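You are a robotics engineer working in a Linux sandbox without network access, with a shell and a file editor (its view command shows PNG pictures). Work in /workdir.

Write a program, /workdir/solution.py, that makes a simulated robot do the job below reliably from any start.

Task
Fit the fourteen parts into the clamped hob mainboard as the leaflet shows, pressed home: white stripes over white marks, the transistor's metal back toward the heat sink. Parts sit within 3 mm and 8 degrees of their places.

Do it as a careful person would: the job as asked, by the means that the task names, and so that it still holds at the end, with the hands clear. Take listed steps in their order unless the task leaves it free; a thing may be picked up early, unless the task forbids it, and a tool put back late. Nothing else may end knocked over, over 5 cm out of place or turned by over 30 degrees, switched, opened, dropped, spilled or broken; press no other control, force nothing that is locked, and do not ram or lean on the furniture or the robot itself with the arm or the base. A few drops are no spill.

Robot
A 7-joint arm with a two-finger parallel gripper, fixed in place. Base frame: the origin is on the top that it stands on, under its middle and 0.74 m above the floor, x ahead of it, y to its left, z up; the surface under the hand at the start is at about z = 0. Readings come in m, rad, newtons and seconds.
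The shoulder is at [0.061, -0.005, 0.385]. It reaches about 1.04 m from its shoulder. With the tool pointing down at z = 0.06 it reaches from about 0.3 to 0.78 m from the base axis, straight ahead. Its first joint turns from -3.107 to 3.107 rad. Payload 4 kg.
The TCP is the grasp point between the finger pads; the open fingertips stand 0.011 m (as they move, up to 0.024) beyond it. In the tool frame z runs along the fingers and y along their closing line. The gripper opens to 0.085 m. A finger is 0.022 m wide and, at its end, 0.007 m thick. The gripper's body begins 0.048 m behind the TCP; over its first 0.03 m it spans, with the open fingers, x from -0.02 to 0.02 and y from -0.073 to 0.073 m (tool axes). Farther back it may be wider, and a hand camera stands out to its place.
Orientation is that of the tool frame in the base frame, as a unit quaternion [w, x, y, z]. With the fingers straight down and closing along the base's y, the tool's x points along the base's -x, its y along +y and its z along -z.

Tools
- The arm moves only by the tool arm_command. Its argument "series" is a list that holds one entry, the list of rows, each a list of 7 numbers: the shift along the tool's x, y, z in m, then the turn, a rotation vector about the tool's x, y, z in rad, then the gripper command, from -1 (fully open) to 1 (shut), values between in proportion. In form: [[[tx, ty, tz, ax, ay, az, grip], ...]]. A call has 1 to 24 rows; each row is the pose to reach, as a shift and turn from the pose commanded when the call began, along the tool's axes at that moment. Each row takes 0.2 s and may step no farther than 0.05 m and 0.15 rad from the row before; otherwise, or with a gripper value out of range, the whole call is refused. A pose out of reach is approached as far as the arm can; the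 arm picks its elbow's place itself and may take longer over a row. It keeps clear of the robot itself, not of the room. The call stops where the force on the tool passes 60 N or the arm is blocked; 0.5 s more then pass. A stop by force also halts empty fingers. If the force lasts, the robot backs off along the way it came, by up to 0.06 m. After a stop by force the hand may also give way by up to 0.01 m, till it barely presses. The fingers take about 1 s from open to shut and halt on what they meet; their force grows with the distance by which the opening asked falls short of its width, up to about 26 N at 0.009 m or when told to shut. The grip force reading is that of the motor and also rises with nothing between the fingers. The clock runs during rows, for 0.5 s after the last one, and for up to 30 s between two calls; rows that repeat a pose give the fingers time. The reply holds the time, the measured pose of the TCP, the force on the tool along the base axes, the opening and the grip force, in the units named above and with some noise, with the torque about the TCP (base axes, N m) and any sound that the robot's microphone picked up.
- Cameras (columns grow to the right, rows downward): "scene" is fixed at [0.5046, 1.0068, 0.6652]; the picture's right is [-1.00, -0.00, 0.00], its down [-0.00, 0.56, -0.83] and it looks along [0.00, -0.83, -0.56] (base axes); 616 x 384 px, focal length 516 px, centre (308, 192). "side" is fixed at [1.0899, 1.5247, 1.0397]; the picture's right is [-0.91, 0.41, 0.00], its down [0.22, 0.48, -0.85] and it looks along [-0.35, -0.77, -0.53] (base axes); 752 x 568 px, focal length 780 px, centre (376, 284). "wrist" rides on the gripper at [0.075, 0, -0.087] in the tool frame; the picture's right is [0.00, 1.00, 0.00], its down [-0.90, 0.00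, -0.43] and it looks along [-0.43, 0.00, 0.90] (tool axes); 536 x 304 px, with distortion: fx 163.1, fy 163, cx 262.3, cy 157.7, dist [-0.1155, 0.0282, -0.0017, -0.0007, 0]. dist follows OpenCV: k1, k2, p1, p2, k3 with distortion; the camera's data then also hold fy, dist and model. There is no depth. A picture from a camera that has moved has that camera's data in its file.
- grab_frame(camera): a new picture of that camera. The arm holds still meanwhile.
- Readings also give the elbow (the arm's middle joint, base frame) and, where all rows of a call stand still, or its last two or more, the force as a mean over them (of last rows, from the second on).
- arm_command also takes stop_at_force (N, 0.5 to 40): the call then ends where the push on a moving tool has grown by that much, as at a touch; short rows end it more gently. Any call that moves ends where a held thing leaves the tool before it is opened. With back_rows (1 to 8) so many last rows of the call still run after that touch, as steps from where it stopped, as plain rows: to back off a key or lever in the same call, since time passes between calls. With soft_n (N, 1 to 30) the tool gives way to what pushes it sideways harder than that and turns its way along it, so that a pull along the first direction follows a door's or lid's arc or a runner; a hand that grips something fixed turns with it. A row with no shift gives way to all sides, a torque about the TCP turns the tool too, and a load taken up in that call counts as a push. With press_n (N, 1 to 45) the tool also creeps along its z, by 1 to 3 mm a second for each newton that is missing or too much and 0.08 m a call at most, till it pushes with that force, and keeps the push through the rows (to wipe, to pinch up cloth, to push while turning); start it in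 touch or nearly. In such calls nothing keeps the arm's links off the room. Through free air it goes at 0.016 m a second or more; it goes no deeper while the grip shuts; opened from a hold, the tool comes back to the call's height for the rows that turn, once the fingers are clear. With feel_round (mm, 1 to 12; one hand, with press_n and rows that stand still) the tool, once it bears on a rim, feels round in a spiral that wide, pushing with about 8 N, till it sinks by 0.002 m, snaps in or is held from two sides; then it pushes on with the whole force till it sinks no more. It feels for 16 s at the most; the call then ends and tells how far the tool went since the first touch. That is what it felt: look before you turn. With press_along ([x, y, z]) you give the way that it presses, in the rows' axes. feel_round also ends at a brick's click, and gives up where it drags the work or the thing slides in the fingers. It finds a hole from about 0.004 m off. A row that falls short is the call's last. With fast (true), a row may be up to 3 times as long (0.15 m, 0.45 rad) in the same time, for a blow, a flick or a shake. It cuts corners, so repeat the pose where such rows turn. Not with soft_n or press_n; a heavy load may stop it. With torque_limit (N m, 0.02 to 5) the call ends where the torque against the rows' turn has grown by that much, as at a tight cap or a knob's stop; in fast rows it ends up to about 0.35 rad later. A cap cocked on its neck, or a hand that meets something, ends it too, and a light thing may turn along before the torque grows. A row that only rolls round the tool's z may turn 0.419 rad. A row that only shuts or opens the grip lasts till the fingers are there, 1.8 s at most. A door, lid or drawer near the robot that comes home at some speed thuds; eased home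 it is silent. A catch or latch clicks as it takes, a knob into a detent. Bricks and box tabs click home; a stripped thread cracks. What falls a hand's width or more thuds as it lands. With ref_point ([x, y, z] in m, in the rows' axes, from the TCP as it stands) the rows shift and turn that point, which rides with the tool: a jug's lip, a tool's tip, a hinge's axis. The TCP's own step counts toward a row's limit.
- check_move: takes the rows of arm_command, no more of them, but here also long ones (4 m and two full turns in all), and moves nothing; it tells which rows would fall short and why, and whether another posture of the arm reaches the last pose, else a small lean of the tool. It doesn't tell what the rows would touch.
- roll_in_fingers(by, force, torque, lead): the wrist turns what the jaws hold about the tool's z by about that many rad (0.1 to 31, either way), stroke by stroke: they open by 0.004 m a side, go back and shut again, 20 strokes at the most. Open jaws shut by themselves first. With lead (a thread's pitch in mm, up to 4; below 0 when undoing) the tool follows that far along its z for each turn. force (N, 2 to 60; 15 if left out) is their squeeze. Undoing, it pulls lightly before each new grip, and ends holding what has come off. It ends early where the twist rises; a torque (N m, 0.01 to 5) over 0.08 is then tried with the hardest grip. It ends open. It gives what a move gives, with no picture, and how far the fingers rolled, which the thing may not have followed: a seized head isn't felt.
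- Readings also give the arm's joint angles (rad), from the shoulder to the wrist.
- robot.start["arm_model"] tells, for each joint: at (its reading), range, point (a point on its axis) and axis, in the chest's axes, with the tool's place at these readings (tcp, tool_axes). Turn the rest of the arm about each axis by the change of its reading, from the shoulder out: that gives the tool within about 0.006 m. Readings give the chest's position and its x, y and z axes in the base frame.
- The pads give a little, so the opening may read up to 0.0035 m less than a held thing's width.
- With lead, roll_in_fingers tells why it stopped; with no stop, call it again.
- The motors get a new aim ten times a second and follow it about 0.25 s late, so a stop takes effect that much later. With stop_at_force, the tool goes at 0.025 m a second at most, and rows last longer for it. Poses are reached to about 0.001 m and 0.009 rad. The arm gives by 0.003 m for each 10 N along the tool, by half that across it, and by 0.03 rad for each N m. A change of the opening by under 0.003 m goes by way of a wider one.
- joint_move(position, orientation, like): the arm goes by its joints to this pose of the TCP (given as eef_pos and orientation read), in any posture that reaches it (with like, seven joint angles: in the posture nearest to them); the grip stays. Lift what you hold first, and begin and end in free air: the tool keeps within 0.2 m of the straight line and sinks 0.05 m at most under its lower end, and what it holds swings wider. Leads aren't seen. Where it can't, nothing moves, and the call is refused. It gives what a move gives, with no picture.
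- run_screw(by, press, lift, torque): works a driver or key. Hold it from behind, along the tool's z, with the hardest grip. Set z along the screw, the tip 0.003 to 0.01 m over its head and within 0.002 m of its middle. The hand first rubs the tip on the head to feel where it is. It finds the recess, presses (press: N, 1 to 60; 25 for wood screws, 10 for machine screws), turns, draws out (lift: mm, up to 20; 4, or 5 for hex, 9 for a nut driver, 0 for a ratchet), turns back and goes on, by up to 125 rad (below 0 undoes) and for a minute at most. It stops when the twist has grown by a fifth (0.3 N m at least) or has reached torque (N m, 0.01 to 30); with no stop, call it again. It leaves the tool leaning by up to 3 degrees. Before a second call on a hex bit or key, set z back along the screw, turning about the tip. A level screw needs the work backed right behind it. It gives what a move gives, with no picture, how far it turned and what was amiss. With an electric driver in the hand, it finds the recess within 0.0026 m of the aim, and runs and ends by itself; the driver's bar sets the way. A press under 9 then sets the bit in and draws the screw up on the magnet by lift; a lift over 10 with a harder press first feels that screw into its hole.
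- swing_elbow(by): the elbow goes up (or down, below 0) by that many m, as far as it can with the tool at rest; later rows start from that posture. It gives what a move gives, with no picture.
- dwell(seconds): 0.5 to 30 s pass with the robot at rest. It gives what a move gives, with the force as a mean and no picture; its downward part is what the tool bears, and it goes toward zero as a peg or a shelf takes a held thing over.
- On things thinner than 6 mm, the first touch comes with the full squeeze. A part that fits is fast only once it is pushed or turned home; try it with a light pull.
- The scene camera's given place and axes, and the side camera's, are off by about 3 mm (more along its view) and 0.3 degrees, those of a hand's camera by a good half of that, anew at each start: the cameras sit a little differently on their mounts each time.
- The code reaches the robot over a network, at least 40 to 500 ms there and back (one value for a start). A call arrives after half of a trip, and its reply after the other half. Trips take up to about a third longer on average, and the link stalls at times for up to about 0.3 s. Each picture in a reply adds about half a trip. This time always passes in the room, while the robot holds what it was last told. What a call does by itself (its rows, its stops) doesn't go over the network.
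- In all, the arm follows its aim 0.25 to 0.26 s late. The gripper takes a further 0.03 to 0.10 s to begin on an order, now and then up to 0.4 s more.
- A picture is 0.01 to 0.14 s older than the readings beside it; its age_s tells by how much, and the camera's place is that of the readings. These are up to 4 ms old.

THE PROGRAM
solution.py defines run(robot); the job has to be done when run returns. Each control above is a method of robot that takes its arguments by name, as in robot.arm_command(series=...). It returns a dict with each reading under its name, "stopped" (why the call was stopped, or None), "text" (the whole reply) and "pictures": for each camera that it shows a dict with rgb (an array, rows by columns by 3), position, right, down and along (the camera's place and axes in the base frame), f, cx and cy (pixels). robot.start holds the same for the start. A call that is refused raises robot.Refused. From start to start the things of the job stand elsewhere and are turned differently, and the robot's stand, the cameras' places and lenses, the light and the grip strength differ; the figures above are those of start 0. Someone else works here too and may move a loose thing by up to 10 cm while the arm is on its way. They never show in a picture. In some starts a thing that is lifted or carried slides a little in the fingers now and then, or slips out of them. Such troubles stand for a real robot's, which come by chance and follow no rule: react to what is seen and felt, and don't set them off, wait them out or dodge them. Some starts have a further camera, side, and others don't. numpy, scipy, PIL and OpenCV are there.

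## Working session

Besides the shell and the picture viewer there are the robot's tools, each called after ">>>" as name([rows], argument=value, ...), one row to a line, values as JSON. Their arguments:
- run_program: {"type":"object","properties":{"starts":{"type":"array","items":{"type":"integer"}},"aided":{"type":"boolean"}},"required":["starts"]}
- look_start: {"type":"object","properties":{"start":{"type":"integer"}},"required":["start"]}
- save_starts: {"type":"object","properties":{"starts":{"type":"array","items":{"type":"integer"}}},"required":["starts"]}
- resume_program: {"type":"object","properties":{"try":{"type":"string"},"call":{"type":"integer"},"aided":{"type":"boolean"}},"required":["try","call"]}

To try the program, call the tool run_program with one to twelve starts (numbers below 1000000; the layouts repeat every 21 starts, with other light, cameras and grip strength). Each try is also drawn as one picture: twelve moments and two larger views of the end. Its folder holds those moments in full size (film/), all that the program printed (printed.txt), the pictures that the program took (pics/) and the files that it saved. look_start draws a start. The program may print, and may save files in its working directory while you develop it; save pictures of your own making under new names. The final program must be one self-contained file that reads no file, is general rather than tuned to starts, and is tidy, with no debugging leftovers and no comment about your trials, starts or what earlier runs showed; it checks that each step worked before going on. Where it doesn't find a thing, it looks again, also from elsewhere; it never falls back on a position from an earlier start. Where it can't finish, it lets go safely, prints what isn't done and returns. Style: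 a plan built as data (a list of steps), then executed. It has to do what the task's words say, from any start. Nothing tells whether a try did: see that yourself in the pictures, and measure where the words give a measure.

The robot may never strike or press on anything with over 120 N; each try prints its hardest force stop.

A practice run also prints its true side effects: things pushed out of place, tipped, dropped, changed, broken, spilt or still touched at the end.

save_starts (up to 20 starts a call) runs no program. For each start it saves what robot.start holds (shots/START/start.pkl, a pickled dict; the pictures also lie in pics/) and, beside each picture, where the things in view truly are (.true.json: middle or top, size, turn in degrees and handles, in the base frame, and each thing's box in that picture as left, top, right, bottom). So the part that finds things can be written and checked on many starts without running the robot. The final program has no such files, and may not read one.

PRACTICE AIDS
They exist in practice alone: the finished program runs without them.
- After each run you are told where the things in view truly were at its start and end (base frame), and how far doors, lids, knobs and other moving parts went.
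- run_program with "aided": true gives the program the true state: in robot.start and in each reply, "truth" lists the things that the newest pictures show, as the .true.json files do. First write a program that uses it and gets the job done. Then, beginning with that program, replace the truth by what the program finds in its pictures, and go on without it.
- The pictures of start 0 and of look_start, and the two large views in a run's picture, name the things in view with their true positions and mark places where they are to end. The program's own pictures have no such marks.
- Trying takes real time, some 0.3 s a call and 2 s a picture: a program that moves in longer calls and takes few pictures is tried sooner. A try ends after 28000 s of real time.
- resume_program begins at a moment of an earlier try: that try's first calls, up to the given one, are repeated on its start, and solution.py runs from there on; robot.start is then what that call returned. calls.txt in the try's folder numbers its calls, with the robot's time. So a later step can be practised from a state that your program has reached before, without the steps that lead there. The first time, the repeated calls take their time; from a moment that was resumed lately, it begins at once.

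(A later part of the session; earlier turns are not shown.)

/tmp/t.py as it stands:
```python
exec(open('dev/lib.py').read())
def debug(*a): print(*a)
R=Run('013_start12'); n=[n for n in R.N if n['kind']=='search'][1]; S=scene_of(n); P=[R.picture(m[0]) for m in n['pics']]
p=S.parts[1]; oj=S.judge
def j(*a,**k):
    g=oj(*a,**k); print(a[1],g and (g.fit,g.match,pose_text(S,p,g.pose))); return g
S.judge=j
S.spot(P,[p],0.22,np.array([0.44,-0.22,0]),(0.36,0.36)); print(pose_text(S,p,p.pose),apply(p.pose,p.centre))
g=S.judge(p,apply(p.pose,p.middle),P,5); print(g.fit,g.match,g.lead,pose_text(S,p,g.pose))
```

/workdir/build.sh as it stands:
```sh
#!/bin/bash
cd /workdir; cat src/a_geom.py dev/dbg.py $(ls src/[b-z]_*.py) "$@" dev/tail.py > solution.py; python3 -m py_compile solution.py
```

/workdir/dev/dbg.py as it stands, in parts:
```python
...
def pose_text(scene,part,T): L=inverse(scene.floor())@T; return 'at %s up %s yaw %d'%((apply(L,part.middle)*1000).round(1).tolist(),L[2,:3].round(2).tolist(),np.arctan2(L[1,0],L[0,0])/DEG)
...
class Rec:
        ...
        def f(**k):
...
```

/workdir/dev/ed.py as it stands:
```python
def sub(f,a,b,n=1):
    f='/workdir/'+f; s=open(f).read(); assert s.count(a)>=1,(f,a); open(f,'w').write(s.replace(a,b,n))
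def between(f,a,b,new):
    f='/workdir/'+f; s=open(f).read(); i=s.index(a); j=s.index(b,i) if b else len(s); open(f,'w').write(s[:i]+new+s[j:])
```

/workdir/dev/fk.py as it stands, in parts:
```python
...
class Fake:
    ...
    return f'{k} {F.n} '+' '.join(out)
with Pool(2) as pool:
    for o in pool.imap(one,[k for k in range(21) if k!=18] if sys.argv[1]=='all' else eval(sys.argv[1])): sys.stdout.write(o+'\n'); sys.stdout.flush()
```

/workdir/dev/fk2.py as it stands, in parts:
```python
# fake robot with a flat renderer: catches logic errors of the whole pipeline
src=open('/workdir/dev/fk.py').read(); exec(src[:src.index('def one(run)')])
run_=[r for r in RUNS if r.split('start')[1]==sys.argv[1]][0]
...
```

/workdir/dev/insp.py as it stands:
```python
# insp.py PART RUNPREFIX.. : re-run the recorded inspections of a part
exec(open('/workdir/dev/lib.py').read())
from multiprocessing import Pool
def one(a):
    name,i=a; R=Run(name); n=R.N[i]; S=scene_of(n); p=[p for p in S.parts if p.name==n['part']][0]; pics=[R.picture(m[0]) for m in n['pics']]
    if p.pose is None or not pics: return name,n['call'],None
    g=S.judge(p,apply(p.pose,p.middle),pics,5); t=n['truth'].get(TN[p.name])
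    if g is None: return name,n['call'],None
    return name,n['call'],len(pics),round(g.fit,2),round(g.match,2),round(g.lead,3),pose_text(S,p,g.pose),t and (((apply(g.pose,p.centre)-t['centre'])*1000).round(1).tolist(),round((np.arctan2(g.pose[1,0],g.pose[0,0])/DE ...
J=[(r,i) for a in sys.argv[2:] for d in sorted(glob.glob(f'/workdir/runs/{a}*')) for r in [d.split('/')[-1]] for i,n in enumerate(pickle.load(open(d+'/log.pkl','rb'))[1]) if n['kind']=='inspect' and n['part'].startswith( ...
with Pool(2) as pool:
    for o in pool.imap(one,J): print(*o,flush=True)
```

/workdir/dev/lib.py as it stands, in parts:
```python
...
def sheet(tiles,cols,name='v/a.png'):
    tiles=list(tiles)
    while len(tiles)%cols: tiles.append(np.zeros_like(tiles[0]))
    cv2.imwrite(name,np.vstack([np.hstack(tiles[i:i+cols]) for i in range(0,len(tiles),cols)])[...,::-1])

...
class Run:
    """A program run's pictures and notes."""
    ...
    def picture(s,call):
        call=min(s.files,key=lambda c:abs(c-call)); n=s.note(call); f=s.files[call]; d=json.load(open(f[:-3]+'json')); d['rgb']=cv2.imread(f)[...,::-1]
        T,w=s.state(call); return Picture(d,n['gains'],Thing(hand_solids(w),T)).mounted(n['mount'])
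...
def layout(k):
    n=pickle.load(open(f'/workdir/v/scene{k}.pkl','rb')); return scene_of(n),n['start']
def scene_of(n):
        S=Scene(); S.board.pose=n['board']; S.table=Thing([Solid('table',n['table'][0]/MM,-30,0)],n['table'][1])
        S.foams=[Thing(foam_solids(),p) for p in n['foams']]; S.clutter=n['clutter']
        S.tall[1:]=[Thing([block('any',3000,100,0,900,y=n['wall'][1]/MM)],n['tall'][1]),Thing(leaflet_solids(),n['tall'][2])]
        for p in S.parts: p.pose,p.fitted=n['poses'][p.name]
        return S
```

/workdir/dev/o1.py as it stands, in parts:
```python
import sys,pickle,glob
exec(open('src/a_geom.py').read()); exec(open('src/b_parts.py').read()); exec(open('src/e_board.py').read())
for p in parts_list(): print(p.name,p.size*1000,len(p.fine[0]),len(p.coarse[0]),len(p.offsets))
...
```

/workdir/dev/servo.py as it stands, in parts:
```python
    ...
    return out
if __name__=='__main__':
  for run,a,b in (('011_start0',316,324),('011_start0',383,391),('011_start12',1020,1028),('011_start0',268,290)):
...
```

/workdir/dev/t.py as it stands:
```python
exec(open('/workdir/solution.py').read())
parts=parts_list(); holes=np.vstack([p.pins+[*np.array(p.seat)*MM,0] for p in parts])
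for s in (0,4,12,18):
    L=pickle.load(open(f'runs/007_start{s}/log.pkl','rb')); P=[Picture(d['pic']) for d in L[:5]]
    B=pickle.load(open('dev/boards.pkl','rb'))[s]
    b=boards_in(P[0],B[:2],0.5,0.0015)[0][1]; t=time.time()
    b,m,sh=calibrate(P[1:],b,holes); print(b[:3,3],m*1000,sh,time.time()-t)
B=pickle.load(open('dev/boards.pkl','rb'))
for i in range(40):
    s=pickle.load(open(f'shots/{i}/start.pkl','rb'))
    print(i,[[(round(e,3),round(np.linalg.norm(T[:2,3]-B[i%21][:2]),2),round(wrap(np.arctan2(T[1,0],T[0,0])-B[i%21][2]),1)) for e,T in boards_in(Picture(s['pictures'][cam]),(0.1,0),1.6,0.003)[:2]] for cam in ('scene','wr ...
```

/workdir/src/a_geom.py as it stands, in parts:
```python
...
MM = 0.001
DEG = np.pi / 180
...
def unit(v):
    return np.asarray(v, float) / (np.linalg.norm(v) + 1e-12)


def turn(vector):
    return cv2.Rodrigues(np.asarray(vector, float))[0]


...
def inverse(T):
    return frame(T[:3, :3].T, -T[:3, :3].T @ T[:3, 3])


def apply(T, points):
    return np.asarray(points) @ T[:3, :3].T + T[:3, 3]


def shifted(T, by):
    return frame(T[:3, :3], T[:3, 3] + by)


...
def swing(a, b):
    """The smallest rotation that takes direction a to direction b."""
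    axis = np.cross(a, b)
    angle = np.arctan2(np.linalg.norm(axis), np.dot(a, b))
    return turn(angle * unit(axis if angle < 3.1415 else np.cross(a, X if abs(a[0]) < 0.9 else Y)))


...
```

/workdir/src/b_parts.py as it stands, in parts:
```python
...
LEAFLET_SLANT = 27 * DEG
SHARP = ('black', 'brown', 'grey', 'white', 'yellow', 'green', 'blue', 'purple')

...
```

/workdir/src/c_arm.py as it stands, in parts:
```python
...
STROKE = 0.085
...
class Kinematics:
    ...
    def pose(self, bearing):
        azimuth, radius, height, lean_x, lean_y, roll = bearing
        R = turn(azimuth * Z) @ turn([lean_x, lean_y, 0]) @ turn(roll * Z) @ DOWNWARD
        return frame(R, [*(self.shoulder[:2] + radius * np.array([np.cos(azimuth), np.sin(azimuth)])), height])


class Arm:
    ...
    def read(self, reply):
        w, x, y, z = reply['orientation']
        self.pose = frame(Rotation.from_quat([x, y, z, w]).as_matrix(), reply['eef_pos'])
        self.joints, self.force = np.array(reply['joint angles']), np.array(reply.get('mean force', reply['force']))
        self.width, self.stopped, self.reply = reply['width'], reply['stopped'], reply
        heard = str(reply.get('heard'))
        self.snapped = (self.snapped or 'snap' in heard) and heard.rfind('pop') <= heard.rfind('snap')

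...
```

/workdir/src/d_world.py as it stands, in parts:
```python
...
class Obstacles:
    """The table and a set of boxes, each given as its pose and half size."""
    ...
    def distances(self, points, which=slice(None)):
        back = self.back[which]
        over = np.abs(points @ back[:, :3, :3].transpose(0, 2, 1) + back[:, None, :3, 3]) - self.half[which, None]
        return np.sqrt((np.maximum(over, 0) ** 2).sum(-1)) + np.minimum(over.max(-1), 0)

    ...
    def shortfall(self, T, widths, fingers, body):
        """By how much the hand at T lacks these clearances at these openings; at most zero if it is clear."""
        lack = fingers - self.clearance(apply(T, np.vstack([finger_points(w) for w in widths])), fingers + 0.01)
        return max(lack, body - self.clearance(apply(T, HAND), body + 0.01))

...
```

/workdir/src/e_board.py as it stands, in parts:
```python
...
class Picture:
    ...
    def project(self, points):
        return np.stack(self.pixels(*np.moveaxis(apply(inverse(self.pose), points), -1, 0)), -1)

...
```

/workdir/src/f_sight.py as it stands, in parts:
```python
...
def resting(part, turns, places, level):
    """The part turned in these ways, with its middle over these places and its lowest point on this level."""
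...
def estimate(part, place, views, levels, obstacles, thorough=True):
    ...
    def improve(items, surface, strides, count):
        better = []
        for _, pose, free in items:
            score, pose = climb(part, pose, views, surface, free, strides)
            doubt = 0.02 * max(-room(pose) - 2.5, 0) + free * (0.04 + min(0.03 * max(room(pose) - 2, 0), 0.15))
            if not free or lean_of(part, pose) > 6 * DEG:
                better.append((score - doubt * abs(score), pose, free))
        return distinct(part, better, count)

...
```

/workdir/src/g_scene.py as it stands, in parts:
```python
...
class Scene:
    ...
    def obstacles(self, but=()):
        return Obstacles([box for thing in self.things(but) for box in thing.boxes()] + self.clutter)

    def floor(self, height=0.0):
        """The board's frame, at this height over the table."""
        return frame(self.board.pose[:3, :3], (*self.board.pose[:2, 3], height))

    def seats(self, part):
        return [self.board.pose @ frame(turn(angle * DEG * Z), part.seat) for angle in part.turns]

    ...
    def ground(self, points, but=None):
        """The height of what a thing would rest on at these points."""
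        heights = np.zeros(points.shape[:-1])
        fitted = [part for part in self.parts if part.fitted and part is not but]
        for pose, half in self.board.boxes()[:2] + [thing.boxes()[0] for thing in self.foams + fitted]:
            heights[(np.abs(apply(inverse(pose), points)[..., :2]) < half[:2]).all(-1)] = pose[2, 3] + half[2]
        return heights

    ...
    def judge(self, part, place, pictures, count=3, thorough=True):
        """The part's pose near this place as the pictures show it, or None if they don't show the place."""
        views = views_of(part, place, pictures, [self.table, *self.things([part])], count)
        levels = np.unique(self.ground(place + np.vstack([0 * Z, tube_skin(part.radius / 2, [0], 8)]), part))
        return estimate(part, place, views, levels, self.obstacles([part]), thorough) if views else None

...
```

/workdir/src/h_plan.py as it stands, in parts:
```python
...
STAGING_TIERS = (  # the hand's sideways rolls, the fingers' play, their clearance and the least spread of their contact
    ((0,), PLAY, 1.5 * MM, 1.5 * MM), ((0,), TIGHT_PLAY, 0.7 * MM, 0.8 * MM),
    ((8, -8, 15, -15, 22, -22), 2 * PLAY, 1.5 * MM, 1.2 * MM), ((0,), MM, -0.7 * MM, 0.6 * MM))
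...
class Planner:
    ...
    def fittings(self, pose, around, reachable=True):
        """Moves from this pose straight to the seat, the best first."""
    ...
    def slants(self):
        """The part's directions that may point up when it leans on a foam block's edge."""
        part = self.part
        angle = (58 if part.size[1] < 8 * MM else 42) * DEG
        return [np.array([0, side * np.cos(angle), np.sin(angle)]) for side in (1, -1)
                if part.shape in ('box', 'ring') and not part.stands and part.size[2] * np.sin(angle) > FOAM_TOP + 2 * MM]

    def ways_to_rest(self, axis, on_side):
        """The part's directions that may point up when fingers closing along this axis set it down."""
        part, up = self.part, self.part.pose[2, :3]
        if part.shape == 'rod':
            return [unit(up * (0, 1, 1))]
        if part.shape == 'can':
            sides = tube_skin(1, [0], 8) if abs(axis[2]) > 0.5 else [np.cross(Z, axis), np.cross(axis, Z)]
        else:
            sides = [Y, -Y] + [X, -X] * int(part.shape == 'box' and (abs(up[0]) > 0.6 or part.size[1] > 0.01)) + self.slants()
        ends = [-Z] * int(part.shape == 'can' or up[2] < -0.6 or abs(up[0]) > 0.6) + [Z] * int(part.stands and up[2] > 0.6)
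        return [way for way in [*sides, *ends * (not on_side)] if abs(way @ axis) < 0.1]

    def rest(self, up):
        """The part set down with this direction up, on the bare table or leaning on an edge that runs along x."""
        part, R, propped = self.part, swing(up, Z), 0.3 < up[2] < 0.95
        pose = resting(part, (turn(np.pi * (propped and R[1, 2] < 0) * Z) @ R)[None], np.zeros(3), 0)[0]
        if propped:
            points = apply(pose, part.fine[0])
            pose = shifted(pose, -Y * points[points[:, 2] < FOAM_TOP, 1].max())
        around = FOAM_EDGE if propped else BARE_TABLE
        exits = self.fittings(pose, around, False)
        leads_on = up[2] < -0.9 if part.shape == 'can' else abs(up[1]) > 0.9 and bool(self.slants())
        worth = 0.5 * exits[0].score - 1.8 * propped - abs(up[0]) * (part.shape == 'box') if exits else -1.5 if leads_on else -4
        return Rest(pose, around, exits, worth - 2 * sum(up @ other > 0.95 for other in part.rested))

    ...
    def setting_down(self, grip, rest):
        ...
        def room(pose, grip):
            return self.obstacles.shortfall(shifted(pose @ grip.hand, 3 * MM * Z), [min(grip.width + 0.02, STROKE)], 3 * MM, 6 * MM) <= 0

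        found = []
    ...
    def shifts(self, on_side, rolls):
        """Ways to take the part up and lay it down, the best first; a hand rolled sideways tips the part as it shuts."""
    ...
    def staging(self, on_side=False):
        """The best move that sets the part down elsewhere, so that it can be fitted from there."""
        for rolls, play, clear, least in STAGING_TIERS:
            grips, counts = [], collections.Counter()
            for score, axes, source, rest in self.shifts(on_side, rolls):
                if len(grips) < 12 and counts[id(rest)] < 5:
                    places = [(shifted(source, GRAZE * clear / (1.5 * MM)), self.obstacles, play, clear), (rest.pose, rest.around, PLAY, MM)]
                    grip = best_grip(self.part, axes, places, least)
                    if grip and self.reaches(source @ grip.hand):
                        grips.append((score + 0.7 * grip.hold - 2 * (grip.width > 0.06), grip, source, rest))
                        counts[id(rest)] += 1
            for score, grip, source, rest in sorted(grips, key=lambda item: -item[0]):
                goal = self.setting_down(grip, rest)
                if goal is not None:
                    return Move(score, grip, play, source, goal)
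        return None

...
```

```bash
cd /workdir && python3 - <<'E'
exec(open('dev/ed.py').read())
sub('src/b_parts.py',"'blue', 'purple')","'blue', 'purple', 'mirror')")
E
python3 dev/insp.py transis 011_start0 013_start0 013_start2 013_start6 011_start4| cut -c1-170;  python3 dev/insp.py transis 013_start12 2>/dev/null| head -3 | cut -c1-170; python3 /tmp/t.py 2>&1 | tail -4
```

```text
011_start0 90 3 0.05 0.23 0.1 at [274.5, -3.4, 31.2] up [0.0, 0.0, 1.0] yaw 18 ([-417.0, -419.3, 6.2], 18) MISTAKEN
011_start0 132 3 0.56 0.64 0.068 at [-316.9, -5.4, 25.2] up [0.0, 0.0, 1.0] yaw 0 ([-0.1, 0.1, 0.2], 0) 
013_start0 91 3 0.57 0.63 0.046 at [-317.0, -5.6, 24.5] up [0.0, 0.0, 1.0] yaw -1 ([-0.0, 0.2, -0.5], -1) 
013_start2 100 3 0.51 0.45 0.044 at [-316.6, -4.6, 24.5] up [0.0, 0.0, 1.0] yaw -2 ([-0.3, -0.5, -0.5], -2) 
013_start6 119 3 0.52 0.5 0.025 at [-326.4, -0.5, 24.5] up [0.0, 0.0, 1.0] yaw 0 ([0.6, -0.6, -0.5], 0) 
011_start4 307 3 0.43 0.27 0.004 at [419.2, -103.9, 10.5] up [0.0, 0.0, -1.0] yaw 67 ([-714.6, 97.3, -8.5], 63) MISTAKEN
011_start4 314 5 0.46 0.16 0.024 at [414.9, -103.4, 16.5] up [0.0, 0.0, 1.0] yaw -170 ([-710.3, 96.8, -8.5], 186) MISTAKEN
011_start4 370 3 0.6 0.5 0.016 at [-294.6, -6.4, 24.5] up [0.0, 0.0, 1.0] yaw 2 ([-0.9, -1.0, -0.5], -1) 
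013_start12 117 3 0.55 0.6 0.002 at [-317.1, -4.7, 24.5] up [0.0, 0.0, 1.0] yaw 0 ([0.3, -0.7, -0.5], 0) 
013_start12 143 3 0.56 0.92 0.124 at [-204.7, 42.2, 16.5] up [0.0, -1.0, 0.0] yaw 16 ([1.0, -0.7, -0.5], -1) 
013_start12 164 3 0.46 0.79 0.097 at [-164.5, -225.2, 2.5] up [0.0, -1.0, 0.0] yaw 28 ([0.3, 0.4, -0.5], -2) 
spot transistor [(0.39, 0.71, 0.71, 0.7, [-0.163, -0.128])]
at [-152.5, -128.4, 2.5] up [0.0, 1.0, 0.0] yaw 88 [ 0.4357 -0.204   0.0025]
[ 0.4327 -0.2039  0.0025] (0.7050706397142698, 0.71493894, 'at [-152.5, -128.4, 2.5] up [0.0, 1.0, 0.0] yaw 88')
0.7050706397142698 0.71493894 0.057219785 at [-152.5, -128.4, 2.5] up [0.0, 1.0, 0.0] yaw 88
```

```bash
cd /workdir && python3 - <<'E'
exec(open('dev/lib.py').read())
tiles=[]
for name,call in (('013_start12',117),('013_start6',119),('011_start4',370),('013_start2',100)):
    R=Run(name); n=[n for n in R.N if n['kind']=='inspect' and n['call']==call][0]; S=scene_of(n); p=S.parts[1]
    for m in n['pics']:
        P=R.picture(m[0]); x,y=P.project(apply(p.pose,p.middle)).astype(int); im=(255*(P.rgb[y-35:y+35,x-35:x+35]/220).clip(0,1)**0.75).astype(np.uint8)
        tiles.append(cv2.resize(im,(175,175),interpolation=cv2.INTER_CUBIC)); print(apply(inverse(p.pose),P.pose[:3,3]).round(3),P.rgb[y-1:y+2,x-1:x+2].mean((0,1)).round())
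sheet(tiles,6)
E
```

```text
[-0.001  0.003  0.132] [50. 51. 53.]
[-0.008  0.077  0.074] [64. 44. 42.]
[ 0.007 -0.078  0.074] [28. 26. 26.]
[0.003 0.001 0.13 ] [59. 62. 63.]
[0.003 0.063 0.059] [78. 55. 55.]
[-0.007 -0.073  0.072] [29. 27. 28.]
[0.002 0.001 0.134] [57. 58. 58.]
[0.008 0.061 0.06 ] [78. 56. 56.]
[-0.01  -0.059  0.059] [19. 17. 16.]
[-0.001  0.002  0.133] [52. 52. 52.]
[0.014 0.076 0.069] [74. 50. 51.]
[-0.016 -0.075  0.071] [23. 21. 23.]
```

View /workdir/v/a.png

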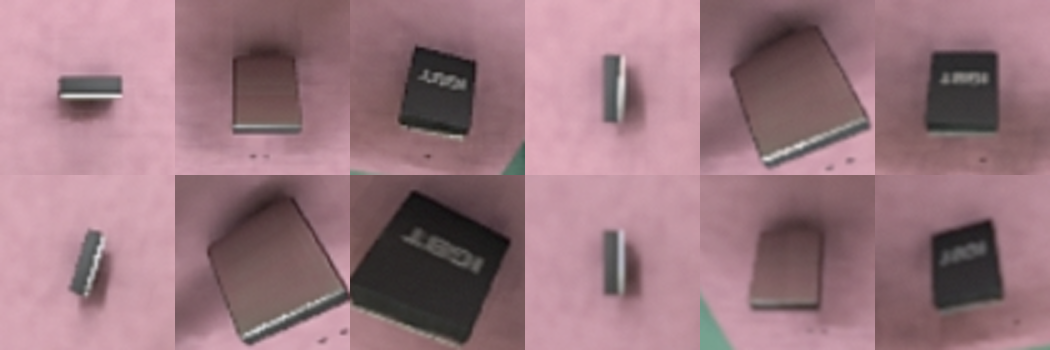

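```bash
cd /workdir && cat > /tmp/t2.py <<'E'
exec(open('dev/lib.py').read())
od=distinct; LAST=[]
def distinct(*a,**k):
    r=od(*a,**k); LAST[:]=r; return r
for name,call in (('013_start12',117),('013_start6',119),('011_start4',370),('013_start12',164)):
    R=Run(name); n=[n for n in R.N if n['kind']=='inspect' and n['call']==call][0]; S=scene_of(n); p=S.parts[1]
    g=S.judge(p,apply(p.pose,p.middle),[R.picture(m[0]) for m in n['pics']],5)
    print(name,g.lead,[(round(s/LAST[0][0],2),pose_text(S,p,T).split('up')[1],f) for s,T,f in LAST[:5]])
E
python3 /tmp/t2.py
```

```text
013_start12 0.001525253 [(1.0, ' [0.0, 0.0, 1.0] yaw 0', False), (1.0, ' [0.0, 0.0, -1.0] yaw 179', False), (0.52, ' [-0.01, 0.55, 0.83] yaw -1', True), (0.42, ' [0.04, -0.43, 0.9] yaw -2', True), (0.31, ' [0.81, 0.34, 0.49] yaw -40', True)]
013_start6 0.02496811 [(1.0, ' [0.0, 0.0, 1.0] yaw 0', False), (0.95, ' [0.0, 0.0, -1.0] yaw 178', False), (0.48, ' [-0.0, -0.41, 0.91] yaw -1', True), (0.43, ' [-0.04, 0.6, 0.8] yaw 0', True), (0.25, ' [-0.0, 0.86, -0.52] yaw 177', True)]
011_start4 0.015574134 [(1.0, ' [0.0, 0.0, 1.0] yaw 2', False), (0.97, ' [0.0, 0.0, -1.0] yaw -178', False), (0.54, ' [-0.0, 0.57, 0.82] yaw 4', True), (0.39, ' [-0.02, -0.4, 0.92] yaw -5', True), (0.29, ' [0.91, 0.15, -0.39] yaw -119', True)]
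013_start12 0.09701912 [(1.0, ' [0.0, -1.0, 0.0] yaw 28', False), (0.88, ' [0.0, -1.0, 0.0] yaw -150', False), (0.54, ' [0.0, 1.0, 0.0] yaw -151', False), (0.42, ' [0.0, 1.0, 0.0] yaw 27', False), (0.42, ' [0.0, -1.0, 0.0] yaw 146', False)]
```

```bash
cd /workdir && python3 - <<'E'
exec(open('dev/ed.py').read())
sub('src/f_sight.py',"""            if not free or lean_of""","""            doubt += 0.15 * (pose[2, 2] < -0.9 and part.size[1] < 6 * MM)
            if not free or lean_of""")
sub('src/h_plan.py',"""        ends = [-Z] * int(part.shape == 'can' or up[2] < -0.6 or abs(up[0]) > 0.6) + [Z] * int(part.stands and up[2] > 0.6)
        return [way for way in [*sides, *ends * (not on_side)] if abs(way @ axis) < 0.1]
""","""        ends = [-Z] * int(part.shape == 'can' or not self.topples(up) and (up[2] < -0.6 or abs(up[0]) > 0.6)) + [Z] * int(part.stands and up[2] > 0.6)
        tipped = [unit(up * (1, 0, 1) + 0.6 * side * Y) for side in (1, -1) if self.topples(up)]
        return [way for way in [*sides, *ends * (not on_side)] if abs(way @ axis) < 0.1] + tipped

    def topples(self, up):
        \"\"\"Tells whether the part, with this direction up, stands on a narrow side and falls flat once it is tipped.\"\"\"
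        part = self.part
        return part.shape in ('box', 'ring') and abs(up[1]) < 0.6 and up[2] < 0.25 and part.size[1] < 0.5 * np.abs(up * (1, 0, 1)) @ part.size
""")
sub('src/h_plan.py',"""        exits = self.fittings(pose, around, False)
        leads_on = up[2] < -0.9 if part.shape == 'can' else abs(up[1]) > 0.9 and bool(self.slants())
""","""        falls = abs(up[1]) > 0.3 and self.topples(up)
        exits = [] if falls else self.fittings(pose, around, False)
        leads_on = up[2] < -0.9 if part.shape == 'can' else (abs(up[1]) > 0.9 or falls) and bool(self.slants())
""")
E
cat > /tmp/t3.py <<'E'
src=open('/workdir/dev/fk.py').read().split('with Pool')[0]
exec(src)
def state(k,name,at,up,yaw):
    S,n=layout(k); F=Fake(n); p=[p for p in S.parts if p.name.startswith(name)][0]
    for q in S.parts[:S.parts.index(p)]: q.pose=S.seats(q)[0]; q.fitted=True
    R=S.floor()[:3,:3]@turn(yaw*DEG*Z)@swing(np.array(up,float),Z); at=apply(S.floor(),np.array([*at,0])*MM)
    p.pose=resting(p,R[None],at,S.ground(at[None])[0])[0]
    return S,F,p
def chain(S,F,p):
    for i in range(4):
        P=Planner(S,F.kin,p); f=P.fittings(p.pose,P.obstacles)
        if f: print('  fit',round(f[0].score,1),round(f[0].grip.hold,1)); break
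        print('  options',[(round(s,1),r.pose[2,:3].round(1).tolist(),round(r.worth,1)) for s,a,so,r in P.shifts(False,(0,))[:60:10]])
        m=P.staging()
        if not m: print('  none'); break
        print('  ->',pose_text(S,p,m.goal),round(m.score,1),m.grip.hand[:3,1:3].T.round(1).tolist()); p.pose=m.goal; p.rested.append(m.goal[2,:3])
if __name__=='__main__':
  for a in ((12,'transi',(275,54),(-1,0,0),84),(12,'buzzer',(-125,146),(0,0,-1),98),(7,'purple',(-136,75),(1,0,0),-84),(20,'fuse',(-282,165),(0,1,0),-118)):
    print(a); S,F,p=state(*a); print(apply(p.pose,p.middle),np.linalg.norm(p.pose[:2,3]),Obstacles(S.clutter).distances(p.pose[None,:3,3]).min()); chain(S,F,p)
E
python3 /tmp/t3.py
```

```text
(12, 'transi', (275, 54), (-1, 0, 0), 84)
[ 0.0052 -0.3858  0.008 ] 0.3753824973573665 0.13187662713393003
  options [(1.3, [0.0, -1.0, 0.0], 3.6), (-0.8, [-0.9, 0.5, 0.0], -1.5), (-1.7, [-0.9, 0.5, 0.0], -1.5), (-2.8, [-0.9, -0.5, 0.0], -1.5), (-3.1, [-0.9, -0.5, 0.0], -1.5), (-3.4, [-0.9, -0.5, 0.0], -1.5)]
  -> at [255.0, 75.0, 8.0] up [-1.0, 0.0, 0.0] yaw 90 0.2 [[-0.0, -1.0, -0.0], [1.0, 0.0, -0.0]]
  options [(1.3, [0.0, -1.0, 0.0], 3.6), (-0.8, [-0.9, 0.5, 0.0], -1.5), (-1.6, [-0.9, 0.5, 0.0], -1.5), (-2.8, [-0.9, 0.5, 0.0], -1.5), (-3.3, [-0.9, 0.5, 0.0], -1.5), (-3.8, [-0.9, 0.5, 0.0], -1.5)]
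  -> at [255.0, 75.0, 8.0] up [-1.0, 0.0, 0.0] yaw 90 -1.7 [[-0.0, -1.0, -0.0], [1.0, 0.0, -0.0]]
  options [(1.3, [0.0, -1.0, 0.0], 3.6), (-0.8, [-0.9, 0.5, 0.0], -1.5), (-1.6, [-0.9, 0.5, 0.0], -1.5), (-2.8, [-0.9, 0.5, 0.0], -1.5), (-3.3, [-0.9, 0.5, 0.0], -1.5), (-3.8, [-0.9, 0.5, 0.0], -1.5)]
  -> at [255.0, 75.0, 8.0] up [-1.0, 0.0, 0.0] yaw 90 -3.7 [[-0.0, -1.0, -0.0], [1.0, 0.0, -0.0]]
  options [(1.3, [0.0, -1.0, 0.0], 3.6), (-0.8, [-0.9, 0.5, 0.0], -1.5), (-1.6, [-0.9, 0.5, 0.0], -1.5), (-2.8, [-0.9, 0.5, 0.0], -1.5), (-3.3, [-0.9, 0.5, 0.0], -1.5), (-3.8, [-0.9, 0.5, 0.0], -1.5)]
  -> at [255.0, 75.0, 8.0] up [-1.0, 0.0, 0.0] yaw 90 -5.7 [[-0.0, -1.0, -0.0], [1.0, 0.0, -0.0]]
(12, 'buzzer', (-125, 146), (0, 0, -1), 98)
[ 0.4051 -0.4783  0.007 ] 0.6268086072570352 0.4861285838129794
  options [(4.1, [1.0, -0.0, 0.0], 3.9), (3.9, [0.5, 0.9, 0.0], 3.8), (3.5, [1.0, -0.0, 0.0], 3.9), (-0.0, [0.0, 0.0, -1.0], -1.5), (-0.1, [0.0, 0.0, -1.0], -1.5), (-0.2, [0.0, 0.0, -1.0], -1.5)]
  -> at [-45.0, 105.0, 7.0] up [0.0, 0.0, -1.0] yaw -89 2.0 [[-0.5, 0.9, 0.0], [-0.0, -0.0, 1.0]]
  options [(4.0, [0.5, 0.9, 0.0], 3.8), (3.9, [0.9, 0.5, 0.0], 3.8), (3.7, [-0.9, -0.5, 0.0], 3.8), (3.1, [0.9, -0.5, 0.0], 3.7), (-2.0, [0.0, 0.0, -1.0], -3.5), (-2.1, [0.0, 0.0, -1.0], -3.5)]
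  -> at [-45.0, 105.0, 7.0] up [0.0, 0.0, -1.0] yaw -59 0.0 [[-0.9, 0.5, 0.0], [-0.0, -0.0, 1.0]]
  options [(4.1, [-0.5, -0.9, 0.0], 3.8), (3.9, [0.5, 0.9, 0.0], 3.8), (3.7, [-0.5, -0.9, 0.0], 3.8), (3.0, [0.9, 0.5, 0.0], 3.8), (-4.0, [0.0, 0.0, -1.0], -5.5), (-4.1, [0.0, 0.0, -1.0], -5.5)]
  -> at [-45.0, 105.0, 7.0] up [0.0, 0.0, -1.0] yaw -29 -2.0 [[1.0, 0.0, 0.0], [0.0, 0.0, 1.0]]
  options [(4.0, [0.0, -1.0, 0.0], 3.7), (3.9, [0.5, -0.9, 0.0], 3.8), (3.6, [0.0, -1.0, 0.0], 3.7), (3.1, [1.0, -0.0, 0.0], 3.9), (-6.0, [0.0, 0.0, -1.0], -7.5), (-6.1, [0.0, 0.0, -1.0], -7.5)]
  -> at [-45.0, 105.0, 7.0] up [0.0, 0.0, -1.0] yaw 0 -4.0 [[0.9, 0.5, 0.0], [-0.0, 0.0, 1.0]]
(7, 'purple', (-136, 75), (1, 0, 0), -84)
[ 0.3167 -0.3072  0.0062] 0.43313300636688506 0.366682814407918
  options [(1.2, [0.0, 1.0, 0.0], 4.0), (-3.4, [1.0, 0.0, 0.0], -4), (-5.2, [1.0, 0.0, 0.0], -4), (-5.6, [0.7, 0.7, 0.0], -4), (-5.9, [0.7, -0.7, 0.0], -4), (-6.3, [-0.0, -1.0, 0.0], -4)]
  -> at [-105.0, 105.0, 6.2] up [1.0, 0.0, 0.0] yaw -89 -0.7 [[0.0, 1.0, 0.0], [-1.0, 0.0, -0.0]]
  options [(1.3, [0.0, 1.0, 0.0], 4.0), (-5.3, [1.0, 0.0, 0.0], -6), (-5.6, [0.7, -0.7, 0.0], -4), (-6.2, [1.0, 0.0, 0.0], -6), (-6.5, [-0.0, -1.0, 0.0], -4), (-7.8, [1.0, 0.0, 0.0], -6)]
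  -> at [-105.0, 105.0, 6.2] up [1.0, 0.0, 0.0] yaw -89 -1.6 [[0.0, 1.0, 0.0], [-1.0, 0.0, -0.0]]
  options [(1.3, [0.0, 1.0, 0.0], 4.0), (-5.6, [0.7, -0.7, 0.0], -4), (-6.2, [0.7, 0.7, 0.0], -4), (-6.6, [-0.0, -1.0, 0.0], -4), (-8.3, [1.0, 0.0, 0.0], -8), (-9.8, [1.0, 0.0, 0.0], -8)]
  -> at [-105.0, 105.0, 6.2] up [1.0, 0.0, 0.0] yaw -89 -3.6 [[0.0, 1.0, 0.0], [-1.0, 0.0, -0.0]]
  options [(1.3, [0.0, 1.0, 0.0], 4.0), (-5.6, [0.7, -0.7, 0.0], -4), (-6.2, [0.7, 0.7, 0.0], -4), (-8.5, [1.0, 0.0, 0.0], -10), (-10.3, [1.0, 0.0, 0.0], -10), (-11.8, [1.0, 0.0, 0.0], -10)]
  -> at [-105.0, 105.0, 6.2] up [1.0, 0.0, 0.0] yaw -89 -5.6 [[0.0, 1.0, 0.0], [-1.0, 0.0, -0.0]]
(20, 'fuse', (-282, 165), (0, 1, 0), -118)
[0.784  0.152  0.0032] 0.795429176265626 0.05957207000312378
  options []
  none
```

```bash
cd /workdir && python3 - <<'E'
exec(open('dev/ed.py').read())
sub('src/h_plan.py',"""        for rolls, play, clear, least in STAGING_TIERS:
""","""        for worth, (rolls, play, clear, least) in itertools.product((-3, -np.inf), STAGING_TIERS):
""")
sub('src/h_plan.py',"if len(grips) < 12 and counts[id(rest)] < 5:","if len(grips) < 12 and counts[id(rest)] < 5 and rest.worth > worth:")
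E
sed -i "s/,(20,'fuse',(-282,165),(0,1,0),-118))/,(11,'rect',(268,144),(0.707,0,-0.707),-66),(8,'ring',(160,59),(0,0,-1),34))/; s/^        print('  options'.*//" /tmp/t3.py; time python3 /tmp/t3.py
```

```text
(12, 'transi', (275, 54), (-1, 0, 0), 84)
[ 0.0052 -0.3858  0.008 ] 0.3753824973573665 0.13187662713393003
  -> at [315.0, 105.0, 2.5] up [0.0, 1.0, 0.0] yaw 150 -3.8 [[0.0, 0.0, 1.0], [0.7, -0.7, 0.0]]
  -> at [-210.0, -82.7, 15.6] up [0.0, 0.53, 0.85] yaw 180 6.0 [[-1.0, -0.0, -0.0], [0.0, -1.0, -0.0]]
  fit 9.1 1.0
(12, 'buzzer', (-125, 146), (0, 0, -1), 98)
[ 0.4051 -0.4783  0.007 ] 0.6268086072570352 0.4861285838129794
  -> at [-45.0, 105.0, 7.0] up [0.0, 0.0, -1.0] yaw -89 2.0 [[-0.5, 0.9, 0.0], [-0.0, -0.0, 1.0]]
  -> at [195.0, 105.0, 8.0] up [0.0, -1.0, 0.0] yaw -59 4.7 [[1.0, 0.0, 0.0], [0.0, 0.8, 0.6]]
  fit 7.4 1.2
(7, 'purple', (-136, 75), (1, 0, 0), -84)
[ 0.3167 -0.3072  0.0062] 0.43313300636688506 0.366682814407918
  -> at [-105.0, 105.0, 6.2] up [1.0, 0.0, 0.0] yaw -89 -0.7 [[0.0, 1.0, 0.0], [-1.0, 0.0, -0.0]]
  -> at [-105.0, 105.0, 6.2] up [1.0, 0.0, 0.0] yaw -89 -1.6 [[0.0, 1.0, 0.0], [-1.0, 0.0, -0.0]]
  -> at [-105.0, 105.0, 6.2] up [1.0, 0.0, 0.0] yaw -89 -3.6 [[0.0, 1.0, 0.0], [-1.0, 0.0, -0.0]]
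  -> at [-105.0, 105.0, 6.2] up [1.0, 0.0, 0.0] yaw -89 -5.6 [[0.0, 1.0, 0.0], [-1.0, 0.0, -0.0]]
(11, 'rect', (268, 144), (0.707, 0, -0.707), -66)
[0.4761 0.062  0.0141] 0.4733313165809161 0.20472034259811203
  -> at [255.0, 135.0, 15.0] up [1.0, 0.0, 0.0] yaw -150 -0.2 [[0.0, 1.0, 0.0], [-0.9, 0.0, 0.5]]
  -> at [255.0, 135.0, 2.5] up [0.0, 1.0, 0.0] yaw 179 -9.2 [[0.0, 0.0, 1.0], [-0.7, -0.7, 0.0]]
  -> at [-215.7, -97.7, 13.7] up [0.0, 0.53, 0.85] yaw -177 6.0 [[-1.0, -0.0, -0.0], [0.0, -1.0, -0.0]]
  fit 9.1 1.0
(8, 'ring', (160, 59), (0, 0, -1), 34)
[ 0.397  -0.0852  0.018 ] 0.40601004318202505 0.30999999999995304
  -> at [195.0, 165.0, 17.8] up [0.0, 0.51, -0.86] yaw -75 -0.1 [[-1.0, -0.0, -0.0], [0.0, -0.3, 1.0]]
  -> at [-75.0, -165.0, 8.0] up [0.0, 1.0, 0.0] yaw -15 7.1 [[1.0, 0.0, 0.0], [0.0, -0.7, 0.7]]
  fit 8.8 2.8
real	3m2.028s
user	3m1.051s
sys	0m0.896s
```

```bash
cd /workdir && python3 - <<'E'
exec(open('dev/ed.py').read())
sub('src/h_plan.py',"""            return self.obstacles.shortfall(shifted(pose @ grip.hand, 3 * MM * Z), [min(grip.width + 0.02, STROKE)], 3 * MM, 6 * MM) <= 0
""","""            tool = pose @ grip.hand
            tool = shifted(tool, (3 + 7 * abs(tool[2, 1])) * MM * Z)
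            return self.obstacles.shortfall(tool, [min(grip.width + 0.02, STROKE)], 3 * MM, 6 * MM) <= 0
""")
sub('src/h_plan.py',"leads_on = up[2] < -0.9 if part.shape == 'can' else","leads_on = up[2] < -0.9 or up @ part.pose[2, :3] < 0.9 if part.shape == 'can' else")
E
time python3 /tmp/t3.py; ./build.sh
```

```text
(12, 'transi', (275, 54), (-1, 0, 0), 84)
[ 0.0052 -0.3858  0.008 ] 0.3753824973573665 0.13187662713393003
  -> at [255.0, 75.0, 8.1] up [-0.86, 0.51, 0.0] yaw 179 2.1 [[-0.0, -1.0, -0.0], [1.0, 0.0, -0.0]]
  -> at [255.0, 75.0, 7.8] up [-0.82, -0.57, 0.0] yaw -24 1.9 [[0.0, 1.0, 0.0], [1.0, 0.0, -0.0]]
  -> at [255.0, 75.0, 2.5] up [0.0, -1.0, 0.0] yaw -59 3.4 [[-0.0, -0.0, -1.0], [0.2, 1.0, 0.0]]
  fit 7.2 1.0
(12, 'buzzer', (-125, 146), (0, 0, -1), 98)
[ 0.4051 -0.4783  0.007 ] 0.6268086072570352 0.4861285838129794
  -> at [-45.0, 105.0, 7.0] up [0.0, 0.0, -1.0] yaw -89 2.0 [[-0.5, 0.9, 0.0], [-0.0, -0.0, 1.0]]
  -> at [195.0, 105.0, 8.0] up [0.0, -1.0, 0.0] yaw -59 4.7 [[1.0, 0.0, 0.0], [0.0, 0.8, 0.6]]
  fit 7.4 1.2
(7, 'purple', (-136, 75), (1, 0, 0), -84)
[ 0.3167 -0.3072  0.0062] 0.43313300636688506 0.366682814407918
  -> at [-285.0, 135.0, 6.1] up [0.71, -0.71, 0.0] yaw 15 -1.3 [[0.0, 0.0, 1.0], [-1.0, 0.3, 0.0]]
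  -> at [-285.0, 135.0, 10.6] up [0.0, 0.0, -1.0] yaw -179 -0.1 [[0.7, 0.7, -0.0], [-0.5, 0.5, 0.7]]
  -> at [-165.0, 105.0, 6.0] up [-1.0, 0.0, 0.0] yaw -179 5.3 [[0.0, 1.0, 0.0], [0.7, -0.0, 0.7]]
  fit 7.7 1.8
(11, 'rect', (268, 144), (0.707, 0, -0.707), -66)
[0.4761 0.062  0.0141] 0.4733313165809161 0.20472034259811203
  -> at [255.0, 135.0, 13.4] up [0.61, 0.51, -0.61] yaw 124 2.5 [[0.0, 1.0, 0.0], [-0.7, 0.0, 0.7]]
  -> at [255.0, 135.0, 13.0] up [0.58, -0.57, -0.58] yaw 105 2.4 [[0.0, 1.0, 0.0], [-0.7, 0.0, 0.7]]
  -> at [285.0, 135.0, 2.5] up [0.0, -1.0, 0.0] yaw 89 5.2 [[1.0, 0.0, 0.0], [0.0, 1.0, 0.1]]
  fit 7.7 1.2
(8, 'ring', (160, 59), (0, 0, -1), 34)
[ 0.397  -0.0852  0.018 ] 0.40601004318202505 0.30999999999995304
  -> at [195.0, 165.0, 17.8] up [0.0, 0.51, -0.86] yaw -75 -0.1 [[-1.0, -0.0, -0.0], [0.0, -0.3, 1.0]]
  -> at [-75.0, -165.0, 8.0] up [0.0, 1.0, 0.0] yaw -15 7.1 [[1.0, 0.0, 0.0], [0.0, -0.7, 0.7]]
  fit 8.8 2.8
real	0m32.335s
user	0m31.559s
sys	0m0.599s
```

```bash
cd /workdir && ls && wc -l src/*.py solution.py && cat build.sh && python3 -c "import ast;ast.parse(open('solution.py').read())" && cat dev/dbg.py dev/tail.py
```

```text
__pycache__
build.sh
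debug.txt
dev
old
pics
runs
shots
solution.py
src
start0
tab.py
up.py
v
    90 src/a_geom.py
   204 src/b_parts.py
   200 src/c_arm.py
   127 src/d_world.py
   217 src/e_board.py
   202 src/f_sight.py
   183 src/g_scene.py
   116 src/g_travel.py
   195 src/h_plan.py
   403 src/i_job.py
  1985 solution.py
  3922 total
#!/bin/bash
cd /workdir; cat src/a_geom.py dev/dbg.py $(ls src/[b-z]_*.py) "$@" dev/tail.py > solution.py; python3 -m py_compile solution.py
import pickle, time, sys, traceback
np.set_printoptions(precision=4,suppress=True,linewidth=200,legacy='1.25')
LOG=[]; NOTES=[]; TRUTH={}
DBG=open('debug.txt','w')
def debug(*a): print('#%d'%len(LOG),*a,file=DBG,flush=True)
TN={'heat sink':'heat sink','transistor':'power transistor','rectifier':'rectifier module','black capacitor':'black film capacitor','ring choke':'ring choke','transformer':'small transformer','grey capacitor':'grey film capacitor','control card':'control card','relay':'white relay','yellow capacitor':'yellow film capacitor','fuse':'ceramic fuse','buzzer':'buzzer','purple can':'purple can capacitor','blue can':'blue can capacitor'}
def pose_text(scene,part,T): L=inverse(scene.floor())@T; return 'at %s up %s yaw %d'%((apply(L,part.middle)*1000).round(1).tolist(),L[2,:3].round(2).tolist(),np.arctan2(L[1,0],L[0,0])/DEG)
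def truth_off(scene,part):
    t=TRUTH.get(TN[part.name]); return 0 if t is None else np.linalg.norm(apply(part.pose,part.centre)-t['centre'])
def truth_text(scene,part,T):
    t=TRUTH.get(TN[part.name])
    if t is None: return ''
    return 'ERR %s dyaw %d tilt %d/%d'%(((apply(T,part.centre)-t['centre'])*1000).round(1).tolist(),(np.arctan2(T[1,0],T[0,0])/DEG-t['yaw']+90)%360-90,np.arccos(np.clip(T[2,2],-1,1))/DEG,t['tilt'])
def tag(p,job): p.call=len(LOG); p.meta=(len(LOG),job.arm.pose.copy(),job.arm.width); return p
def note(kind,job,part,pictures):
    s=job.scene
    NOTES.append(dict(kind=kind,call=len(LOG),part=part and part.name,pics=[p.meta for p in pictures],gains=job.gains,mount=job.mount,board=s.board.pose,table=(s.table.solids[0].outline,s.table.pose),foams=[f.pose for f in s.foams],tall=[t.pose for t in s.tall],wall=s.tall[1].centre,clutter=s.clutter,poses={p.name:(p.pose,p.fitted) for p in s.parts},truth=dict(TRUTH)))
class Rec:
    def __init__(s,robot):
        s.r=robot; s.start=robot.start; s.Refused=robot.Refused
        for t in s.start.get('truth',[]): TRUTH[t['name']]=t
    def __getattr__(s,name):
        def f(**k):
            if len(LOG)>1300: raise RuntimeError('watchdog')
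            try: r=getattr(s.r,name)(**k)
            except s.Refused as e: LOG.append((name,k,{})); debug('REFUSED',name,e); raise
            LOG.append((name,k,{a:b for a,b in r.items() if a!='pictures'}))
            for t in r.get('truth',[]): TRUTH[t['name']]=t
            if r.get('stopped') and 'stop_at_force' not in k: debug('STOP',r['stopped'],r['force'])
            if r.get('heard') and r['heard']!='snap': debug('HEARD',r['heard'])
            return r
        return f

def inhand(job,part,held):
    if 'Fake' in str(type(job.robot)): return
    TRUTH.pop(TN[part.name],None); p=job.picture(); T=job.arm.pose@held; t=TRUTH.get(TN[part.name])
    note('inhand',job,part,[p]); NOTES[-1]['held']=held
    if t is not None:
        a=unit(job.arm.pose[:3,1]*(1,1,0)); M=np.c_[a,np.cross(Z,a),Z]
        debug('inhand',part.name,((t['centre']-apply(T,part.centre))*1000@M).round(1),'dyaw',round((t['yaw']-np.arctan2(T[1,0],T[0,0])/DEG+90)%180-90),'tilt',t['tilt'],'toolz',(job.arm.pose[:3,2]@M).round(1),'match',job.scene.match(part,T,[p]))

_run=run
def run(robot):
    t0=time.time()
    try: _run(Rec(robot))
    except Exception: traceback.print_exc(file=sys.stdout); traceback.print_exc(file=DBG)
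    finally:
        pickle.dump((LOG,NOTES),open('log.pkl','wb')); print('cpu',round(time.process_time()),'wall',round(time.time()-t0),'calls',len(LOG))
```

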